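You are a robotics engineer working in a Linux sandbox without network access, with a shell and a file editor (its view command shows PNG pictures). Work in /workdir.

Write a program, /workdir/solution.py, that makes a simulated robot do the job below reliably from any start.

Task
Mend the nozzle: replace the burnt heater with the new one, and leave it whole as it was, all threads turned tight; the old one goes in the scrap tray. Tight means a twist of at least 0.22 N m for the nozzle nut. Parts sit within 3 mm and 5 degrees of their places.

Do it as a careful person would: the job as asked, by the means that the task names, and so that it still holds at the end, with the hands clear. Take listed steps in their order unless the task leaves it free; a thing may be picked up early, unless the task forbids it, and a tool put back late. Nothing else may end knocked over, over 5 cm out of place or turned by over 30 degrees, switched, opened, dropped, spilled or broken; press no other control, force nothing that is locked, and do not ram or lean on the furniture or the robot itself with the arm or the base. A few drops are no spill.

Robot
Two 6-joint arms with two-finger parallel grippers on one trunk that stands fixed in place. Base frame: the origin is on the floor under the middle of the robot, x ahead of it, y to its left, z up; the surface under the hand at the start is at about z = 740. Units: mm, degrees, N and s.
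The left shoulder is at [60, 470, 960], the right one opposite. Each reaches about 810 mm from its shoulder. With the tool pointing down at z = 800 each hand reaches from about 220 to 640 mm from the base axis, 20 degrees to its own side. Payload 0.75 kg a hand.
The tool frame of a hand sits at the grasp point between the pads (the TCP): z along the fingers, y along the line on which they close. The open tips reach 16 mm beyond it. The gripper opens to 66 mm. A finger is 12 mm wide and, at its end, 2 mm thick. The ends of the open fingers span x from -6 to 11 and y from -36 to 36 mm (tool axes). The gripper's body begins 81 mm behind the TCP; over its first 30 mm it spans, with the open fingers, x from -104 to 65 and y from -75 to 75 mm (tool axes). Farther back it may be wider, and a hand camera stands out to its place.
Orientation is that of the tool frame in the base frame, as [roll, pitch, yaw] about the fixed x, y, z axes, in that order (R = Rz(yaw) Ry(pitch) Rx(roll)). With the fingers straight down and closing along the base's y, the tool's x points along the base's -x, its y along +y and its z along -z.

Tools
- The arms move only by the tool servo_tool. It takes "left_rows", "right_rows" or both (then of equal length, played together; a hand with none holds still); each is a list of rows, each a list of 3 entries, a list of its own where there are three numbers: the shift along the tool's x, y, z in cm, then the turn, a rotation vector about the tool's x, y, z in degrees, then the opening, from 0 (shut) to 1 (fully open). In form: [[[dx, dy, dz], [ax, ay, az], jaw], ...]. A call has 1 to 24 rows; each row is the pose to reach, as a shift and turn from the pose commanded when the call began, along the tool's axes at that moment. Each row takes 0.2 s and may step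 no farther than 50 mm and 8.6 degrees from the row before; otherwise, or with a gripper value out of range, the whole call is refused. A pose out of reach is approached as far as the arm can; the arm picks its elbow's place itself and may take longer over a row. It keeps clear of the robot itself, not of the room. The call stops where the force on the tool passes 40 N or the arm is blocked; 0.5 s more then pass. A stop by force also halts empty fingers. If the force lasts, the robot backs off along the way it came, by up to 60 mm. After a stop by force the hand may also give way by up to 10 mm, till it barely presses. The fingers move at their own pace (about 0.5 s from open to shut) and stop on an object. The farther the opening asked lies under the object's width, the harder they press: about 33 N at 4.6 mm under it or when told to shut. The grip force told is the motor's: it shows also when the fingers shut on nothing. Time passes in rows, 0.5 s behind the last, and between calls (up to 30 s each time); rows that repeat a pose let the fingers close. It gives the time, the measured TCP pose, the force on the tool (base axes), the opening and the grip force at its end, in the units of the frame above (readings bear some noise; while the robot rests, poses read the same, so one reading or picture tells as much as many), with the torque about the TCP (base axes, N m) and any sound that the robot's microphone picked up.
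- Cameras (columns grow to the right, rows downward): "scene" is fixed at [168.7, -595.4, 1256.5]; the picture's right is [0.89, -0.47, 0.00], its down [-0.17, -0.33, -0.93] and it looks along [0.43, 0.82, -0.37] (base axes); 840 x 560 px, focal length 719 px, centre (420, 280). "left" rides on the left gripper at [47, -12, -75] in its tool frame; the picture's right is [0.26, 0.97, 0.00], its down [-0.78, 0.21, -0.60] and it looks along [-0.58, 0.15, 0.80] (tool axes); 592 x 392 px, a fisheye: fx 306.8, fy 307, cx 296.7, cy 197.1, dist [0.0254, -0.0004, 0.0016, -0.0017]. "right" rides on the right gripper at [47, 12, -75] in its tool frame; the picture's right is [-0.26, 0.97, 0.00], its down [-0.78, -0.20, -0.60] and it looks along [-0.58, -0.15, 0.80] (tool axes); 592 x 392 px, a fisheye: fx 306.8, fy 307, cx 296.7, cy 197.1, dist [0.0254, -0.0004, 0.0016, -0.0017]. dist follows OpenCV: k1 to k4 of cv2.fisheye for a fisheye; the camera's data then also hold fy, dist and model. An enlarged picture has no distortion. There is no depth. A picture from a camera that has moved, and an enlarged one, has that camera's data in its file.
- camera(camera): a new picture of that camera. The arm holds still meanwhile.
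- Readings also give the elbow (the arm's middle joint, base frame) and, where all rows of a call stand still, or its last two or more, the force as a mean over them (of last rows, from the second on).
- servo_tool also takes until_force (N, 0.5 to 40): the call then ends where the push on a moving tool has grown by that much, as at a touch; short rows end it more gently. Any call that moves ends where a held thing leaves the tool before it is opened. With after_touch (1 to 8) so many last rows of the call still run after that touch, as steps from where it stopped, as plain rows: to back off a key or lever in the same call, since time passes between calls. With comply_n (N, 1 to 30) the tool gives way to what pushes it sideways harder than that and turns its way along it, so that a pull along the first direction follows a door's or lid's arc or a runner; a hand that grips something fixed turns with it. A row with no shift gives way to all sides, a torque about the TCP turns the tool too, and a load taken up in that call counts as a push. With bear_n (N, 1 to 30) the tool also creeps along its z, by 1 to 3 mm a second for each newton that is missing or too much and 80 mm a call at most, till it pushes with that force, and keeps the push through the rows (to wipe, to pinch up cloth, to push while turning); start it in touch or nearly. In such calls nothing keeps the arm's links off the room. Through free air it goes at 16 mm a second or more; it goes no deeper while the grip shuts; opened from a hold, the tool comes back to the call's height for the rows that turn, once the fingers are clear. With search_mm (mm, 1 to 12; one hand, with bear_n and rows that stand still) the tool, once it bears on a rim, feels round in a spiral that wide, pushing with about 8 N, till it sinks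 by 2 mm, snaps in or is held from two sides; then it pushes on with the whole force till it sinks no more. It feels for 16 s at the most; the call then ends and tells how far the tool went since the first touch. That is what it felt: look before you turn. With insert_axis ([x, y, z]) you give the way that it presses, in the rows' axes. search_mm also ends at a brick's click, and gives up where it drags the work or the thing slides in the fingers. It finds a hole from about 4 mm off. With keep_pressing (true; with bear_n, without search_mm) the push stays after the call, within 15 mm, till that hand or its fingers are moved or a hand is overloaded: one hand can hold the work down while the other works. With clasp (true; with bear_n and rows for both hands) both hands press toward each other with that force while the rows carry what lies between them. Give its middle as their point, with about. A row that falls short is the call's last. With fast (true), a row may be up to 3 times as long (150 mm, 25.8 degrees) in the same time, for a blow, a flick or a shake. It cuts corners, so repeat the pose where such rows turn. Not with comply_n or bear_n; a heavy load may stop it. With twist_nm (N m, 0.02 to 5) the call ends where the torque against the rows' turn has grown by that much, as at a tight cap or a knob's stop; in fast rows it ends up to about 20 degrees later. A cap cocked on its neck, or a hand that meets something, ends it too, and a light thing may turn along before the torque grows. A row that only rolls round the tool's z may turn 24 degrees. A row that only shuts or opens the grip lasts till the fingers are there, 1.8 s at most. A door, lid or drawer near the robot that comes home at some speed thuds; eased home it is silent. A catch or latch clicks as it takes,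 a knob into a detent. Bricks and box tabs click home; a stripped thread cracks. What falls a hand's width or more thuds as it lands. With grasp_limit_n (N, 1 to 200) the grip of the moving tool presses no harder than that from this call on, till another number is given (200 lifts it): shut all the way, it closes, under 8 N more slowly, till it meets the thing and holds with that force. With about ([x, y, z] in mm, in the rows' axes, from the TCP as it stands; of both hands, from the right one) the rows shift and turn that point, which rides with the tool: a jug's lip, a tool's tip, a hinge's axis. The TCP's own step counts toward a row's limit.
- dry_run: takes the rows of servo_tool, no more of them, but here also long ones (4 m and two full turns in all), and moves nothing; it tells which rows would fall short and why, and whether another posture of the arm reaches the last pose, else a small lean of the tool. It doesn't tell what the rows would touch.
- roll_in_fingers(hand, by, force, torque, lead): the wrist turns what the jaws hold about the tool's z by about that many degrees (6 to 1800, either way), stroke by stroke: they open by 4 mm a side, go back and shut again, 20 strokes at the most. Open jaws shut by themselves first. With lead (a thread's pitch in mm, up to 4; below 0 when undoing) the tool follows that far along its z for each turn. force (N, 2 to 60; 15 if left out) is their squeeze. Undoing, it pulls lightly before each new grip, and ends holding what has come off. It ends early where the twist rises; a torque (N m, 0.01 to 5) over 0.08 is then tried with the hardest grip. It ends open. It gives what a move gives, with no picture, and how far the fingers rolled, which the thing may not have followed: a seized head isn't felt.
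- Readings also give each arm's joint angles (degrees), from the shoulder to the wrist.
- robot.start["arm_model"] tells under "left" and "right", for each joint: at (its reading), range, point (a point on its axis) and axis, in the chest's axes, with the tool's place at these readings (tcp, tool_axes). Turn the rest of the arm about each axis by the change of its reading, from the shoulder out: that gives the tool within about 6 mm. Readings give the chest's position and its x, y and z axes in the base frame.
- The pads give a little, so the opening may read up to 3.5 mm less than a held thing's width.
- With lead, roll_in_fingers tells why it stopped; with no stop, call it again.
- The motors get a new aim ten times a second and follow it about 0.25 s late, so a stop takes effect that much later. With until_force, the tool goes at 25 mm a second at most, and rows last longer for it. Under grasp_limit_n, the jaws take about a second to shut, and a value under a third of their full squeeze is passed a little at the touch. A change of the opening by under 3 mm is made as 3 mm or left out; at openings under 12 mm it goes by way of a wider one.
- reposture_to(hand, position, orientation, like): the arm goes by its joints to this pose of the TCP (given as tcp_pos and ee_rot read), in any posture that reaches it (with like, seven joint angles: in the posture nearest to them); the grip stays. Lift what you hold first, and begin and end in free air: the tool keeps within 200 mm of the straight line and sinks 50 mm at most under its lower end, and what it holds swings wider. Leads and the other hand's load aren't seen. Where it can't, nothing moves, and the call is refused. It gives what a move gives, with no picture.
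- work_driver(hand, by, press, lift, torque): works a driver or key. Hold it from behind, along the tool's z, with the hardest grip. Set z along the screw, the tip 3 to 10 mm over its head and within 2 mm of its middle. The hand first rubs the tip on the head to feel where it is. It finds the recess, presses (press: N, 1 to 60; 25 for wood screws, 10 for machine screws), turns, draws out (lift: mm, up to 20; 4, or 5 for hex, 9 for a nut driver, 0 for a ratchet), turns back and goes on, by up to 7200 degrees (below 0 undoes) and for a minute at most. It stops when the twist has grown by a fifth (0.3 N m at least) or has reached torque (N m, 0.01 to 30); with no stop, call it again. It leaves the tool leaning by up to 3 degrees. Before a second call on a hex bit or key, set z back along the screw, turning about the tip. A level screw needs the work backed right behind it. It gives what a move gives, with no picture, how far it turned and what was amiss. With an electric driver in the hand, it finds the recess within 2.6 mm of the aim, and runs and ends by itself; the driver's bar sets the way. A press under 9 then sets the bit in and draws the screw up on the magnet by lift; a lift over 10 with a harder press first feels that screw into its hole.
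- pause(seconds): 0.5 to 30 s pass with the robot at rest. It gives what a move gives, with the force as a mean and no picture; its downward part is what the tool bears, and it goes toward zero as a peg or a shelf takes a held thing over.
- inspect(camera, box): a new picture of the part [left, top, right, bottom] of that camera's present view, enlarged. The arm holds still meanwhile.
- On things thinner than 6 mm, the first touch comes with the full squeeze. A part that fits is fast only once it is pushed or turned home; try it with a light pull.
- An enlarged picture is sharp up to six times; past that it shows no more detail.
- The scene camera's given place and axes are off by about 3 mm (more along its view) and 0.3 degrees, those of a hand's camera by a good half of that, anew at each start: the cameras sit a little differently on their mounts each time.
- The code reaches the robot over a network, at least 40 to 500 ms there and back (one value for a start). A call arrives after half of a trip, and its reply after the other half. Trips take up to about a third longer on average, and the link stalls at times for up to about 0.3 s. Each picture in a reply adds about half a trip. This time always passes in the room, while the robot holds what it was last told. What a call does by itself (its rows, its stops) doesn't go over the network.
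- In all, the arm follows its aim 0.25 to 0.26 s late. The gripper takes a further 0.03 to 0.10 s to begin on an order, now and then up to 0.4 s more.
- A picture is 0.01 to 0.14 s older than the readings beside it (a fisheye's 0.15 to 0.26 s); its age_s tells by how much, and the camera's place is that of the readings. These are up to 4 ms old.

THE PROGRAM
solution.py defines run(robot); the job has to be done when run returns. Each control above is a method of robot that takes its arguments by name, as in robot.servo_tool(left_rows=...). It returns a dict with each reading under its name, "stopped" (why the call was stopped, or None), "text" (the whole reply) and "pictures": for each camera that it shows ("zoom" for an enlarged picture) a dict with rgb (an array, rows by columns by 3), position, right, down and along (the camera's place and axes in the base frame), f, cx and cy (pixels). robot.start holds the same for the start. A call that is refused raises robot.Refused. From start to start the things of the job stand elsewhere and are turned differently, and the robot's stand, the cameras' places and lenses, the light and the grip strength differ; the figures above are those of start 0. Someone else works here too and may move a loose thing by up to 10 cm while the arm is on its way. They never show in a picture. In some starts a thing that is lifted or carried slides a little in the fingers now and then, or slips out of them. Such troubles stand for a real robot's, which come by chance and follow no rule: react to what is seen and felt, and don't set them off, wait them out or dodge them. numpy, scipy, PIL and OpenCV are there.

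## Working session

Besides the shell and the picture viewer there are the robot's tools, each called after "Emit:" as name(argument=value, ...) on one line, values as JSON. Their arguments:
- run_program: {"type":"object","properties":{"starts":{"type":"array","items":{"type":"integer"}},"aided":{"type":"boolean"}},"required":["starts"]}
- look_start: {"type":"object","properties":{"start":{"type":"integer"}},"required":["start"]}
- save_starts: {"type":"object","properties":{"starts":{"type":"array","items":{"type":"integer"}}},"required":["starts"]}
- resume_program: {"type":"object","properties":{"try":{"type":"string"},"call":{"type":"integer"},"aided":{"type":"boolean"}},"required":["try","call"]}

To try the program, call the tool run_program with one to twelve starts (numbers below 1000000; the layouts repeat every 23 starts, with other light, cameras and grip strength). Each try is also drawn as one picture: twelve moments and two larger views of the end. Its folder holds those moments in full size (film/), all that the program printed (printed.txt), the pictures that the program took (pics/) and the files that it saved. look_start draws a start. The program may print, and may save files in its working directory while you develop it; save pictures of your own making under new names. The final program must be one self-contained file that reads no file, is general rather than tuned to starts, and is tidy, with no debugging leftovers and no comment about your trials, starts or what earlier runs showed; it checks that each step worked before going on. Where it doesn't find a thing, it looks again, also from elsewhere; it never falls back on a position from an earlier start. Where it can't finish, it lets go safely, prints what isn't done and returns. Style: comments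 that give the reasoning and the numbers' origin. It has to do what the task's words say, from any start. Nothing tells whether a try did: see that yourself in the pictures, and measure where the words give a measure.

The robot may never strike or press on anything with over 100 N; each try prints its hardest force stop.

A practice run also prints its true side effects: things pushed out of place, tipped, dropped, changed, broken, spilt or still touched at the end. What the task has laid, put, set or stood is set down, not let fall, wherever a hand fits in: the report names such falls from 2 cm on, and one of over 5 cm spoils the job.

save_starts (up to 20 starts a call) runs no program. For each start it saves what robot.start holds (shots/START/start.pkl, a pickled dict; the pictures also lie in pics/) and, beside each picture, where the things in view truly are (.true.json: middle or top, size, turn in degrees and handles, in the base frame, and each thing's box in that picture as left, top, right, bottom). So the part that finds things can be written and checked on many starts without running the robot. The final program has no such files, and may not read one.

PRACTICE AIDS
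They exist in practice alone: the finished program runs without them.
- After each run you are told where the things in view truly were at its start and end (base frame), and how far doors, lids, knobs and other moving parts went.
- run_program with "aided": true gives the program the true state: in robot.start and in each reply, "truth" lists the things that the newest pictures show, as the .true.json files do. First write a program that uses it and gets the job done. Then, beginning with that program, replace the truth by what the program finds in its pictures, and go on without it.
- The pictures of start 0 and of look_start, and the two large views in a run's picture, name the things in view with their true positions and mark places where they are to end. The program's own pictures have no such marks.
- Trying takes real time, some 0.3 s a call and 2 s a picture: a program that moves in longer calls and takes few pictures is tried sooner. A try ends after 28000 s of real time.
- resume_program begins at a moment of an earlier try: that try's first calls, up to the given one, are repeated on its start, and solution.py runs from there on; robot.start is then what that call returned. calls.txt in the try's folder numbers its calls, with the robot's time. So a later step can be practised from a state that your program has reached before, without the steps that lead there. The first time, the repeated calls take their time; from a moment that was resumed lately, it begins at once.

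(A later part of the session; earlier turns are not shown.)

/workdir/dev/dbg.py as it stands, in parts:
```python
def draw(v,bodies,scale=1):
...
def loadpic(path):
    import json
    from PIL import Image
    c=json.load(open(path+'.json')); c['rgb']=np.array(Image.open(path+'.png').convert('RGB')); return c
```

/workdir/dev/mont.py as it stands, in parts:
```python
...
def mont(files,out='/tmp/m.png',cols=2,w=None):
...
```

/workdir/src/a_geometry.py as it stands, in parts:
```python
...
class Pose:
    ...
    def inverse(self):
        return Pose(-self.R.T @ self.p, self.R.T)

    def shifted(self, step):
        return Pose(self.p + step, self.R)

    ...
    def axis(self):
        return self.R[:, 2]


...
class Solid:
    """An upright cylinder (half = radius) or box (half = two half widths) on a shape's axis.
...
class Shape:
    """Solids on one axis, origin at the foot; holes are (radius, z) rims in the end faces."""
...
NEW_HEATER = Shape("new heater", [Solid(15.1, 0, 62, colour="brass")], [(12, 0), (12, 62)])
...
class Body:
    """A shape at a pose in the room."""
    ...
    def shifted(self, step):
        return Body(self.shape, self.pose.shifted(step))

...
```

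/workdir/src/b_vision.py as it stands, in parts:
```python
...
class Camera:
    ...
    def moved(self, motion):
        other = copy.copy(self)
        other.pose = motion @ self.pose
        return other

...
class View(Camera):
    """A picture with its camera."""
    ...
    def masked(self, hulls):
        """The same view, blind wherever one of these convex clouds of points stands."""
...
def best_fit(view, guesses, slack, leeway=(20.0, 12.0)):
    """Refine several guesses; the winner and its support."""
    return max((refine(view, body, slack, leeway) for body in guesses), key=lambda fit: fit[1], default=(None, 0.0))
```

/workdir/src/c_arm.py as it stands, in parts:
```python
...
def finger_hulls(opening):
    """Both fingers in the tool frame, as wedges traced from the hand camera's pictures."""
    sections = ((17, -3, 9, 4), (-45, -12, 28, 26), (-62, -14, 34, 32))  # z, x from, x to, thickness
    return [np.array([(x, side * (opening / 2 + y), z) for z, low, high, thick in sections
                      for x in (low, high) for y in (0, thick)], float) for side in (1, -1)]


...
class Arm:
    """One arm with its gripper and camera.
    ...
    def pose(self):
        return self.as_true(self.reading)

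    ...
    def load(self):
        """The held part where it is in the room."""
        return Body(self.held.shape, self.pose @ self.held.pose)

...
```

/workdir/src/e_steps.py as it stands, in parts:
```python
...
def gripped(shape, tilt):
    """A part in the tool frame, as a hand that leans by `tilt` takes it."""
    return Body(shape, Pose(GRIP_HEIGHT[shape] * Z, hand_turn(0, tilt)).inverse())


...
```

```bash
cd /workdir && cat src/e_steps.py dev/hooks.py dev/build.sh dev/dbg.py dev/mont.py; cat /tmp/e.py
```

```text
# ---------------------------------------------------------------- the job

POST_TILT = 15  # lean of the hand at the post: enough for reach, little enough to see the base
STROKE = 150.0  # the wrist rolls between minus and plus this


def tool_for(body, held, heading):
    """The tool pose that puts a held part at an upright body's place, with the hand's lean toward a heading."""
    level = swing(held.pose.axis, body.pose.axis)
    level = turn(body.pose.axis, heading - bearing(level @ Y) + 90) @ level
    return Pose(body.pose.p - level @ held.pose.p, level)


def gripped(shape, tilt):
    """A part in the tool frame, as a hand that leans by `tilt` takes it."""
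    return Body(shape, Pose(GRIP_HEIGHT[shape] * Z, hand_turn(0, tilt)).inverse())


class Job(Bench):
    def survey(self):
        view = self.scene()
        nozzle, support = self.find_nozzle(view)
        if support < 0.48:
            raise Trouble("the nozzle was not found")
        self.base = Pose([*nozzle.pose.p[:2], TABLE], turn(Z, bearing(nozzle.pose.R @ X)))
        for shape in (TRAY, NEW_HEATER):
            body, support = self.find_standing(view, shape, (500, 0), 560)
            if support > FOUND:
                self.loose[shape] = body
        self.arms.sort(key=lambda arm: np.linalg.norm(arm.shoulder - self.base.p))
        self.rest(self.arms[1])
        self.view_nozzle(self.arms[0])

    def view_nozzle(self, arm):
        heading = arm.heading(self.base.p)
        spot = self.base.p + turn(Z, heading) @ [-75, 0, 215]
        while not arm.reaches(Pose(spot, hand_turn(heading, POST_TILT))):
            spot -= turn(Z, heading) @ X * 20
        self.travel(arm, Pose(spot, hand_turn(heading, POST_TILT)))
        self.calibrate(arm)

    def heading_for(self, arm, body, held, rise):
        """A direction from which the hand can hold a part at this place, come, go and lift it by `rise`."""
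        for swerve in (0, 15, -15, 30, -30, 50, -50):
            heading = arm.heading(body.pose.p) + swerve
            tool = tool_for(body, held, heading)
            poses = (tool, tool.shifted(rise * Z), backed(tool))
            if all(arm.reaches(pose) and self.hand_room(pose, body) for pose in poses):
                return heading
        return None

    def hand_room(self, tool, body):
        fingers = np.concatenate([tool(hull) for hull in finger_hulls(FULL_OPENING)])
        hand = tool(HAND_HULL)
        if hand[:, 2].min() < TABLE + CLEARANCE:
            return False
        for other in self.bodies([body.shape]):
            own = other.distance(body.middle[None])[0] < 5
            if other.distance(hand if own else np.r_[hand, fingers]).min() < CLEARANCE:
                return False
        return True

    def take(self, arm, body, tilt, heading):
        shape, grip = body.shape, gripped(body.shape, tilt)
        arm.jaw = 1.0
        self.travel(arm, backed(tool_for(body, grip, heading)))
        if shape in self.stack:
            self.calibrate(arm)
        else:
            seen, support = self.sight(arm, body, 30, (20.0, 1.0))
            if support < FOUND:
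                raise Trouble(f"the {shape.name} is not where it was")
            body = seen
        arm.move(tool_for(body, grip, heading), pace=18, within=1.0)
        arm.held = Body(shape, arm.pose.inverse() @ body.pose)
        arm.set_jaw(0)
        self.check_grip(arm)
        rise = OVER_TIP - self.stack[shape] if shape in self.stack else 30
        arm.move(arm.pose.shifted(rise * Z), pace=14, touching=True)
        self.stack.pop(shape, None)
        self.loose.pop(shape, None)
        self.measure_load(arm)

    def let_go(self, arm):
        """Open without a jerk and back off along the fingers; returns the part where it was left."""
        arm.relax()
        left = arm.load()
        arm.set_jaw(FULL_OPENING)
        arm.held = None
        arm.move(backed(arm.pose), pace=18)
        return left

    def stand(self, arm, place, heading):
        """Set the held part down by touch."""
        self.travel(arm, tool_for(place.shifted(30 * Z), arm.held, heading))
        self.measure_load(arm)
        tool = tool_for(place, arm.held, heading)
        arm.move(tool.shifted(12 * Z), pace=12)
        for depth in (7, 14, 21):
            if arm.press(tool, depth, pace=6) > 3.5 - depth:
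                break
        else:
            raise Trouble(f"the {place.shape.name} did not meet the table")
        left = self.let_go(arm)
        seen, support = self.sight(arm, left, 10, (20.0, 1.0))
        if support < FOUND:
            raise Trouble(f"the {place.shape.name} does not stand where it was put")
        self.loose[place.shape] = standing(place.shape, seen.pose.p)

    def thread_on(self, arm, heading):
        """Lower the held part over the post."""
        shape = arm.held.shape

        def at(height):
            return tool_for(self.on_post(shape, height), arm.held, heading)

        self.travel(arm, at(OVER_TIP + 10).shifted(turn(Z, heading) @ [-50, 0, 0]))
        self.measure_load(arm)
        self.calibrate(arm)
        arm.move(at(OVER_TIP - 6), pace=15, within=0.8)
        self.calibrate(arm, close=True)
        narrow = {NEW_HEATER: THREAD_TOP, COVER: RING_TOP + NEW_HEATER.height, NUT: COLLAR_TOP}[shape]
        arm.move(at(narrow + 5), pace=10, within=0.6)
        self.measure_load(arm)
        self.calibrate(arm, close=True)
        arm.move(at(narrow + 3), pace=6, within=0.35)
        for height in (narrow - 8, narrow - 22, SEAT[shape] + 12):
            if height > SEAT[shape] + 5:
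                short = arm.press(at(height), 0)
                note("down", height, short)
        short = arm.press(at(SEAT[shape]), 7, pace=6)
        note("seat", short)
        left = self.let_go(arm)
        self.stack[shape] = SEAT[shape]
        self.calibrate(arm)
        seen, support = self.sight(arm, self.on_post(shape, SEAT[shape]), 4, (5.0, 1.0))
        note("sits", seen.pose.p - self.base.p, support)

    def bring(self, shape, places):
        """Move a part to the first of some places that works; places is None for the post."""
        body = self.on_post(shape, self.stack[shape]) if shape in self.stack else self.loose[shape]
        rise = OVER_TIP - self.stack[shape] if shape in self.stack else 30
        arm = self.arms[0]
        goals = [self.on_post(shape, SEAT[shape])] if places is None else [Body(shape, Pose(p)) for p in places]
        for tilt in (POST_TILT, 25, 35, 45, 55):
            grip = gripped(shape, tilt)
            pick = self.heading_for(arm, body, grip, rise)
            if pick is None:
                continue
            for goal in goals[:12]:
                put = self.heading_for(arm, goal, grip, OVER_TIP - SEAT[shape] if places is None else 30)
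                if put is not None:
                    note("bring", shape.name, "tilt", tilt, "to", goal.pose.p)
                    self.take(arm, body, tilt, pick)
                    if places is None:
                        self.thread_on(arm, put)
                    else:
                        self.stand(arm, goal, put)
                    return
        raise Trouble(f"the {shape.name} is out of reach")

    def at_nut(self):
        """Set the open fingers round the nut, upright and on its axis."""
        arm = self.arms[0]
        tool = tool_for(self.on_post(NUT, self.stack[NUT]), gripped(NUT, 0), arm.heading(self.base.p))
        arm.jaw = 1.0
        self.travel(arm, tool.shifted(45 * Z))
        self.calibrate(arm)
        arm.move(tool.shifted(5 * Z), pace=12, within=0.8)
        self.calibrate(arm, close=True)
        arm.move(tool, pace=6, within=0.4)
        return arm

    def wind_to(self, arm, angle):
        arm.set_jaw(2 * NUT.radius + 14)
        arm.roll(angle - arm.joints(arm.command)[5])

    def unscrew(self):
        arm = self.at_nut()
        lead = PITCH * 2 * STROKE / 360
        for stroke in range(9):
            self.wind_to(arm, STROKE)
            arm.set_jaw(0)
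            arm.roll(-2 * STROKE, -lead)
            note("stroke", stroke, arm.pose.p - self.base.p, arm.opening, arm.twist)
            if (stroke + 1) * lead > PITCH * THREAD_TURNS:
                here = arm.pose
                arm.move(here.shifted(6 * Z), pace=5, touching=True)
                rise = arm.pose.p[2] - here.p[2]
                note("pull", rise)
                arm.press(here, 2, pace=5)
                arm.relax()
                if rise > 3.5:
                    break
        else:
            raise Trouble("the nut did not come free")
        self.stack[NUT] = NUT_FREE
        self.wind_to(arm, 0)
        arm.move(arm.pose.shifted(45 * Z))

    def screw(self):
        arm = self.at_nut()
        lead = PITCH * 2 * STROKE / 360
        for stroke in range(9):
            self.wind_to(arm, -STROKE)
            arm.set_jaw(0, grasp_limit_n=8)
            stopped = arm.roll(2 * STROKE, lead, pace=13, twist_nm=0.1)
            note("stroke", stroke, arm.pose.p - self.base.p, arm.opening, arm.twist, arm.joints(arm.reading)[5], stopped)
            if stopped:
                break
            self.wind_to(arm, 0)
            seen, support = self.sight(arm, self.on_post(NUT, self.stack[NUT]), 4, (5.0, 1.0))
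            note("sits", seen.pose.p - self.base.p, support)
        self.wind_to(arm, -20)
        arm.set_jaw(0, grasp_limit_n=200)
        for step in range(30):
            arm.roll(2.5)
            note("tighten", arm.twist, arm.joints(arm.reading)[5], arm.joints(arm.command)[5])
            if abs(arm.twist) > 0.36:
                break
        arm.relax()
        self.stack[NUT] = NUT_SEAT
        self.wind_to(arm, 0)
        arm.move(arm.pose.shifted(45 * Z))
        self.calibrate(arm)
        seen, support = self.sight(arm, self.on_post(NUT, self.stack[NUT]), 4, (5.0, 1.0))
        note("sits", seen.pose.p - self.base.p, support)

    def tray_places(self):
        tray = self.loose[TRAY].pose
        places = [tray([x, y, 4]) for x in (0, -12, 12, -24, 24) for y in (0, -20, 20, -40, 40)]
        return sorted(places, key=lambda p: np.linalg.norm(p - self.arms[0].shoulder))

    def work(self):
        self.survey()
        self.unscrew()
        for shape in (NUT, COVER):
            self.bring(shape, self.spots(self.arms[0], shape))
        self.bring(OLD_HEATER, self.tray_places())
        for shape in (NEW_HEATER, COVER, NUT):
            self.bring(shape, None)
        self.screw()
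        self.rest(self.arms[0])


def run(robot):
    try:
        Job(robot).work()
    except Trouble as trouble:
        print("Not done:", trouble)


# ---- development hooks
import sys, pickle
from PIL import Image
np.set_printoptions(precision=2, suppress=True, linewidth=200)
_LOG = open('log.txt', 'w'); _S = dict(n=0, t=0.0, calls=0)
def _fmt(a): return ' '.join(f'{x:.2f}' if isinstance(x, (float, np.floating)) else str(x) for x in a)
def log(*a): _LOG.write(f"[{_S['t']:.0f}s #{_S['calls']}] " + _fmt(a) + '\n'); _LOG.flush()
def note(*a): log('NOTE', *a)
_best_fit = best_fit
def best_fit(view, guesses, slack, leeway=(20.0, 12.0)):
    body, support = _best_fit(view, guesses, slack, leeway)
    _S['n'] += 1; who = sys._getframe(1).f_code.co_name + '<' + sys._getframe(2).f_code.co_name
    im = draw(view, [body]); cv2.putText(im, f"{_S['n']} {who} {support:.2f}", (4, 18), 0, .6, (255, 255, 0), 2)
    Image.fromarray(im).save(f"f{_S['n']:03d}.jpg", quality=88)
    if body is not None: log(f"fit f{_S['n']:03d}", who, body.shape.name, float(support), body.pose.p, 'axis', np.degrees(body.pose.axis[:2]))
    else: log(f"fit f{_S['n']:03d}", who, None)
    return body, support
_correct = Arm.correct
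def correct(self, motion):
    a = self.pose; _correct(self, motion); w = turn(Z, -self.heading(a.p))
    log('  corrected by', w @ (self.pose.p - a.p), w @ rotvec(motion.R), 'error', self.error.p, rotvec(self.error.R))
Arm.correct = correct
_follow = Arm.follow
def follow(self, aims, touching=False):
    _follow(self, aims, touching); g = self.pose_at(aims[-1]); w = turn(Z, -self.heading(g.p))
    log('  follow', sys._getframe(2).f_code.co_name, len(aims), 'T' if touching else '-', 'at', self.pose.p, 'miss', w @ (g.p - self.reading.p), 'q', aims[-1] - self.joints(self.reading), 'lag', self.joints(self.command) - self.joints(self.reading))
Arm.follow = follow
_ml = Bench.measure_load
def measure_load(self, arm):
    a = arm.held; _ml(self, arm); h = arm.held
    log('  held', h.pose(GRIP_HEIGHT[h.shape] * Z), 'axis', np.degrees(np.arcsin(h.pose.axis[:2])), 'was', a.pose(GRIP_HEIGHT[h.shape] * Z), np.degrees(np.arcsin(a.pose.axis[:2])), 'opening', arm.opening)
Bench.measure_load = measure_load
class _Spy:
    def __init__(s, robot): s._r = robot
    def __getattr__(s, k):
        f = getattr(s._r, k)
        if k in ('start', 'Refused'): return f
        def g(**kw):
            r = f(**kw); _S['calls'] += 1; _S['t'] = r.get('clock', _S['t'])
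            if r.get('stopped'): log('STOPPED', r['text'])
            elif any(w in r.get('text', '') for w in ('sound', 'heard', 'thud', 'click', 'crack', 'short')): log('TEXT', r['text'])
            return r
        return g
_run = run
def run(robot):
    _run(_Spy(robot)); log('END')
#!/bin/bash
cd /workdir
if [ "$1" = final ]; then cat src/[a-z]_*.py > solution.py
else { cat src/[a-z]_*.py; echo; echo; sed '/^def loadpic/,$d' dev/dbg.py; cat dev/hooks.py; } > solution.py; fi
python3 -m py_compile solution.py && wc -l solution.py
def draw(v,bodies,scale=1):
    im=v.rgb.copy(); im[v.blind>0]=(im[v.blind>0]*0.7+np.array([0,0,70])).astype(np.uint8)
    im=cv2.resize(im,None,fx=scale,fy=scale,interpolation=cv2.INTER_CUBIC)
    for k,b in enumerate(bodies):
        if b is None: continue
        P,T,W=b.shape.outline(b.pose.inverse()(v.pose.p),max(1.5,7/scale/v.scale(b.middle))); U=v.project(b.pose(P))
        for u in U[v.shows(U)]:
            cv2.circle(im,tuple(int(x) for x in ((u+.5)*scale-.5)*16),13,[(0,255,0),(255,0,255),(0,255,255),(255,255,0)][k%4],-1,cv2.LINE_AA,4)
    return im
def loadpic(path):
    import json
    from PIL import Image
    c=json.load(open(path+'.json')); c['rgb']=np.array(Image.open(path+'.png').convert('RGB')); return c
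import sys
from PIL import Image
def mont(files,out='/tmp/m.png',cols=2,w=None):
    ims=[Image.open(f).convert('RGB') if isinstance(f,str) else Image.fromarray(f) for f in files]
    if w: ims=[i.resize((w,int(i.height*w/i.width)),Image.LANCZOS) for i in ims]
    cw=max(i.width for i in ims); 
    rows=[ims[k:k+cols] for k in range(0,len(ims),cols)]
    hs=[max(i.height for i in r) for r in rows]
    W=Image.new('RGB',(cw*min(cols,len(ims)),sum(hs))); y=0
    for r,h in zip(rows,hs):
        for k,i in enumerate(r): W.paste(i,(k*cw,y))
        y+=h
    W.save(out)
if __name__=='__main__':
    cols=int(sys.argv[1]); w=int(sys.argv[2]) or None
    mont(sys.argv[3:],cols=cols,w=w)
for f in ('src/a_geometry.py','src/b_vision.py','src/c_arm.py','src/d_job.py','src/e_steps.py','dev/dbg.py'): exec(open(f).read())
import sys,pickle,itertools; sys.path.insert(0,'dev'); from mont import mont
np.set_printoptions(precision=2,suppress=True,linewidth=190)
class R: pass
r=R(); r.start=pickle.load(open('shots/0/start.pkl','rb')); A=Arm(r,'left')
def held_view(n,w):
    import glob; v=View(loadpic(sorted(glob.glob('runs/008_start0/pics/*zoom.png'))[n-4][:-4])); T=v.pose@A.lens.pose.inverse()
    return v.moved(T.inverse()).masked(finger_hulls(w))
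ims=[]
for n in (21,22,25):
    v=held_view(n,29.7); res=[]
    for ro,ri in itertools.product((14.9,15.1,15.3),(11.2,11.5,11.8,12.1)):
        S=Shape('h',[Solid(ro,0,62,colour='brass')],[(ri,62)])
        g=gripped(NEW_HEATER,15).pose
        b,s=best_fit(v,[Body(S,g.shifted([x,0,z])) for x in (0,2,4) for z in (-10,-8,-6)],0.8,(5.,5.))
        res.append((round(s,3),ro,ri,b))
    res.sort(key=lambda x:-x[0]); b=res[0][3]; print(n,[x[:3] for x in res[:5]],b.pose(47*Z),np.degrees(np.arcsin(b.pose.axis[:2]))); 
    if n!=22: ims.append(draw(v,[b],1.5))
for n in (13,14,30,31,34):
    v=held_view(n,37.7); res=[]
    for ro,ri in itertools.product((18.8,19,19.2),(11,11.3,11.6)):
        S=Shape('h',[Solid(ro,0,67)],[(ri,67)])
        g=gripped(COVER,15).pose
        b,s=best_fit(v,[Body(S,g.shifted([x,0,z])) for x in (0,1.5,3) for z in (-3,-1.5,0)],0.8,(5.,5.))
        res.append((round(s,3),ro,ri,b))
    res.sort(key=lambda x:-x[0]); b=res[0][3]; print(n,[x[:3] for x in res[:5]],b.pose(52*Z),np.degrees(np.arcsin(b.pose.axis[:2])))
    if n in (14,30):
        b=Body(Shape('h',b.shape.solids,b.shape.holes+[(19,63.5)]),b.pose); ims.append(draw(v,[b],1.5))
for n in (9,10,39,40,43):
    v=held_view(n,33.2); res=[]
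    for ro,ri in itertools.product((16.8,17,17.2),(5.4,5.7,6)):
        S=Shape('h',[Solid(ro,0,25)],[(ri,25)])
        g=gripped(NUT,15).pose
        b,s=best_fit(v,[Body(S,g.shifted([x,0,z])) for x in (0,1.5,3) for z in (-1.5,0)],0.8,(5.,5.))
        res.append((round(s,3),ro,ri,b))
    res.sort(key=lambda x:-x[0]); b=res[0][3]; print(n,[x[:3] for x in res[:5]],b.pose(21*Z),np.degrees(np.arcsin(b.pose.axis[:2])))
    if n in (10,43): ims.append(draw(v,[b],1.5))
mont(ims,cols=3,w=640)
```

View /tmp/m.png

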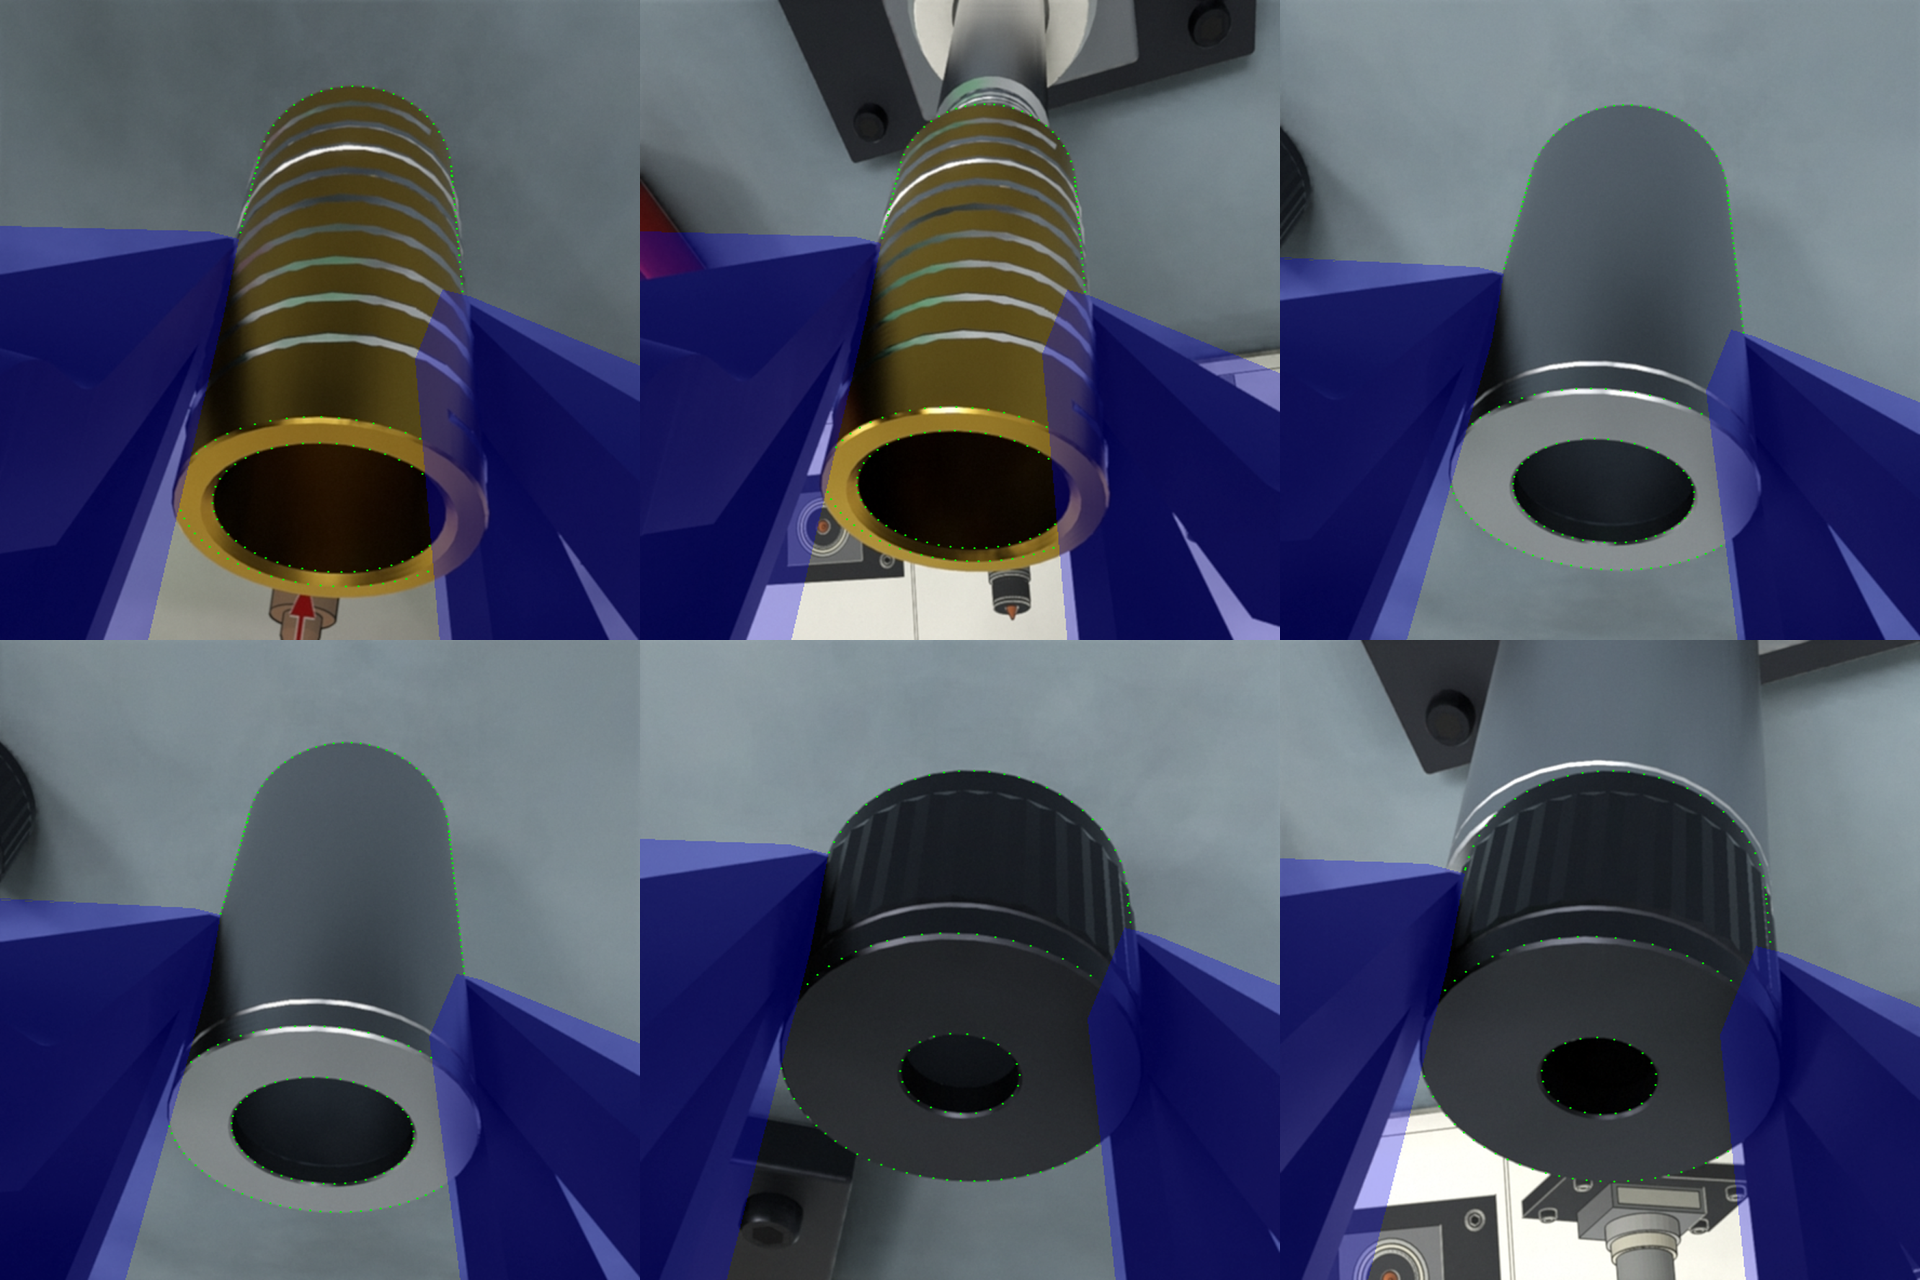

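View /workdir/start0/pics/000_scene.png

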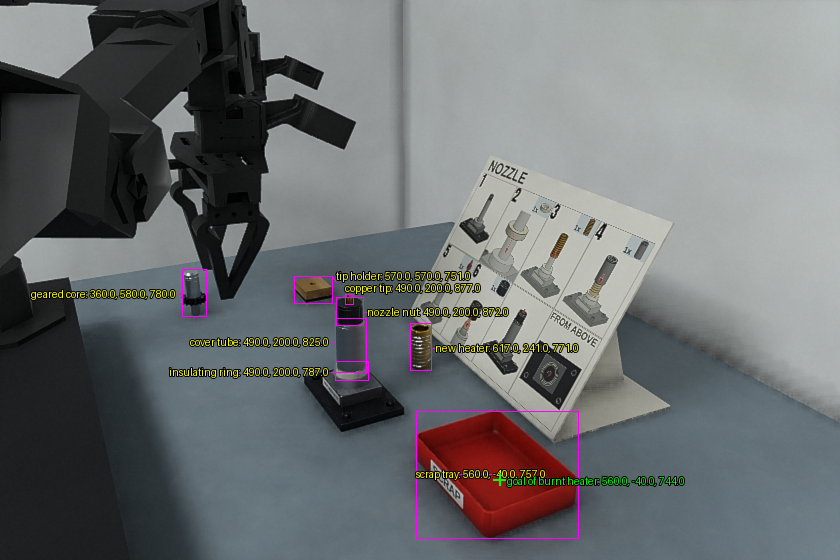

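```bash
cd /workdir && ls runs/008_start0 | head -80; cat runs/008_start0/printed.txt | head -60; cat shots/0/pics/*scene*.true.json | head -80
```

```text
calls.txt
f001.jpg
f002.jpg
f003.jpg
f004.jpg
f005.jpg
f006.jpg
f007.jpg
f008.jpg
f009.jpg
f010.jpg
f011.jpg
f012.jpg
f013.jpg
f014.jpg
f015.jpg
f016.jpg
f017.jpg
f018.jpg
f019.jpg
f020.jpg
f021.jpg
f022.jpg
f023.jpg
f024.jpg
f025.jpg
f026.jpg
f027.jpg
f028.jpg
f029.jpg
f030.jpg
f031.jpg
f032.jpg
f033.jpg
f034.jpg
f035.jpg
f036.jpg
f037.jpg
f038.jpg
f039.jpg
f040.jpg
f041.jpg
f042.jpg
f043.jpg
f044.jpg
f045.jpg
f046.jpg
f047.jpg
f048.jpg
f049.jpg
f050.jpg
f051.jpg
film
film.png
log.txt
pics
printed.txt
solution.py
{"time_s": 0.0, "things": [{"name": "insulating ring", "centre": [490.0, 200.0, 787.0], "size": [44.0, 44.0, 10.0], "yaw": -90.0, "tilt": 0, "foot_top_z": [782.0, 792.0], "box": [335, 361, 368, 380]}, {"name": "new heater", "centre": [617.0, 241.0, 771.0], "size": [30.0, 30.0, 62.0], "yaw": 145.0, "tilt": 0, "foot_top_z": [740.0, 802.0], "box": [410, 323, 431, 370]}, {"name": "cover tube", "centre": [490.0, 200.0, 825.0], "size": [38.0, 38.0, 67.0], "yaw": -90.0, "tilt": 0, "foot_top_z": [792.0, 859.0], "box": [335, 318, 366, 372]}, {"name": "copper tip", "centre": [490.0, 200.0, 877.0], "size": [17.0, 17.0, 36.0], "yaw": -90.0, "tilt": 0, "foot_top_z": [859.0, 895.0], "box": [345, 294, 353, 304]}, {"name": "nozzle nut", "centre": [490.0, 200.0, 872.0], "size": [34.0, 34.0, 25.0], "yaw": -90.0, "tilt": 0, "foot_top_z": [859.0, 884.0], "box": [336, 297, 363, 325]}, {"name": "scrap", "top": [560.0, -40.0, 744.0], "size": [154.0, 114.0], "yaw": -90.0}, {"name": "geared core", "centre": [360.0, 580.0, 780.0], "size": [39.0, 40.0, 80.0], "yaw": -81.0, "tilt": 0, "foot_top_z": [740.0, 820.0], "box": [182, 269, 206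, 316]}, {"name": "scrap tray", "centre": [560.0, -40.0, 757.0], "size": [160.0, 120.0, 35.0], "yaw": -90.0, "tilt": 0, "foot_top_z": [740.0, 775.0], "box": [416, 411, 578, 538]}, {"name": "tip holder", "centre": [570.0, 570.0, 751.0], "size": [60.0, 50.0, 22.0], "yaw": -90.0, "tilt": 0, "foot_top_z": [740.0, 762.0], "box": [294, 276, 332, 303]}]}
```

```bash
cd /workdir && export OMP_NUM_THREADS=1 OPENBLAS_NUM_THREADS=1 && cat > /tmp/e2.py <<'EOF'
for f in ('src/a_geometry.py','src/b_vision.py','src/c_arm.py','src/d_job.py','src/e_steps.py','dev/dbg.py'): exec(open(f).read())
import sys,pickle,itertools; sys.path.insert(0,'dev'); from mont import mont
np.set_printoptions(precision=2,suppress=True,linewidth=190)
class R: pass
r=R(); r.start=pickle.load(open('shots/0/start.pkl','rb')); A=Arm(r,'left')
def held_view(n,w):
    import glob; v=View(loadpic(sorted(glob.glob('runs/008_start0/pics/*zoom.png'))[n-4][:-4])); T=v.pose@A.lens.pose.inverse()
    return v.moved(T.inverse()).masked(finger_hulls(w))
ims=[]
for n in (21,25):
    v=held_view(n,29.7); res=[]
    for ro,ri in itertools.product((15,15.2),(11.8,12.1,12.4,12.7)):
        S=Shape('h',[Solid(ro,0,62,colour='brass')],[(ri,62)])
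        g=gripped(NEW_HEATER,15).pose
        b,s=best_fit(v,[Body(S,g.shifted([x,y,z])) for x in (0,1.5,3,4.5) for y in (0,) for z in (-11,-9.5,-8,-6.5)],0.8,(5.,5.))
        res.append((round(s,3),ro,ri,b)); print(n,res[-1][:3],b.pose(47*Z),np.degrees(np.arcsin(b.pose.axis[:2])))
    res.sort(key=lambda x:-x[0]); b=res[0][3]
    ims.append(draw(v,[b],2))
    print(v.size)
mont(ims,cols=2,w=900)
EOF
time python3 /tmp/e2.py; grep -n "held" runs/008_start0/log.txt
```

```text
21 (np.float64(0.598), 15, 11.8) [ 3.44  0.16 -9.27] [-13.83  -0.29]
21 (np.float64(0.6), 15, 12.1) [  2.22   0.3  -10.21] [-15.87   0.04]
21 (np.float64(0.72), 15, 12.4) [  4.16  -0.15 -11.51] [-13.26  -0.5 ]
21 (np.float64(0.663), 15, 12.7) [  4.09  -0.07 -11.4 ] [-13.34  -0.41]
21 (np.float64(0.67), 15.2, 11.8) [  4.55  -0.24 -11.67] [-12.61  -0.65]
21 (np.float64(0.665), 15.2, 12.1) [  4.44  -0.26 -11.61] [-12.72  -0.69]
21 (np.float64(0.701), 15.2, 12.4) [  3.96  -0.12 -11.29] [-13.3   -0.52]
21 (np.float64(0.707), 15.2, 12.7) [  3.95  -0.06 -11.26] [-13.37  -0.41]
[592 592]
25 (np.float64(0.598), 15, 11.8) [ 3.4  -0.03 -9.24] [-13.91  -0.46]
25 (np.float64(0.614), 15, 12.1) [  2.21   0.17 -10.22] [-15.96  -0.02]
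25 (np.float64(0.615), 15, 12.4) [  2.18   0.18 -10.14] [-15.99  -0.01]
25 (np.float64(0.66), 15, 12.7) [  4.1   -0.14 -11.43] [-13.43  -0.4 ]
25 (np.float64(0.623), 15.2, 11.8) [ 3.13  0.17 -8.93] [-14.    -0.37]
25 (np.float64(0.618), 15.2, 12.1) [ 1.86  0.37 -9.86] [-16.1    0.09]
25 (np.float64(0.619), 15.2, 12.4) [ 1.83  0.33 -9.77] [-16.12   0.01]
25 (np.float64(0.72), 15.2, 12.7) [  3.72   0.01 -11.01] [-13.55  -0.32]
[592 592]
40:[93s #50]   held [ 0.7   0.19 -0.72] axis [-13.41   0.06] was [0.14 0.13 0.06] [-14.82   0.06] opening 33.00
43:[98s #52]   held [ 0.45  0.13 -0.69] axis [-14.54   0.02] was [ 0.7   0.19 -0.72] [-13.41   0.06] opening 33.00
59:[128s #69]   held [ 1.99 -0.17 -2.96] axis [-14.72  -0.16] was [ 0.54  0.47 -0.82] [-15.21   0.1 ] opening 38.00
62:[133s #71]   held [ 1.63  0.03 -2.48] axis [-14.86  -0.1 ] was [ 1.99 -0.17 -2.96] [-14.72  -0.16] opening 38.00
75:[155s #84]   held [-0.04  0.04 -3.4 ] axis [-24.83  -0.12] was [-0.37 -0.69 -1.57] [-24.75  -0.06] opening 29.70
78:[160s #86]   held [ 0.41  0.11 -3.02] axis [-24.8    0.01] was [-0.04  0.04 -3.4 ] [-24.83  -0.12] opening 29.70
89:[179s #98]   held [  3.11  -0.14 -10.42] axis [-11.5   -0.67] was [-1.1   0.53 -1.59] [-14.92  -0.05] opening 29.70
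92:[184s #100]   held [ 3.11  0.04 -8.89] axis [-14.02  -0.58] was [  3.11  -0.14 -10.42] [-11.5   -0.67] opening 29.70
104:[194s #109]   held [ 3.24 -0.06 -9.05] axis [-14.01  -0.52] was [ 3.11  0.04 -8.89] [-14.02  -0.58] opening 29.70
130:[223s #129]   held [ 3.84 -0.65 -2.51] axis [-11.98  -0.72] was [ 0.9  -0.13  0.26] [-15.03   0.07] opening 37.60
133:[228s #131]   held [ 3.57 -0.56 -2.07] axis [-12.16  -0.75] was [ 3.84 -0.65 -2.51] [-11.98  -0.72] opening 37.60
146:[240s #141]   held [ 1.62 -0.15 -0.67] axis [-14.77  -0.14] was [ 3.57 -0.56 -2.07] [-12.16  -0.75] opening 37.60
171:[268s #160]   held [ 2.33  0.08 -1.01] axis [-15.88   0.22] was [ 0.47 -0.42 -0.01] [-14.7    0.04] opening 33.30
174:[272s #162]   held [ 2.49  0.09 -0.8 ] axis [-14.86   0.02] was [ 2.33  0.08 -1.01] [-15.88   0.22] opening 33.30
185:[280s #170]   held [ 2.5   0.07 -0.82] axis [-14.84  -0.09] was [ 2.49  0.09 -0.8 ] [-14.86   0.02] opening 33.30
real	0m5.929s
user	0m5.569s
sys	0m0.145s
```

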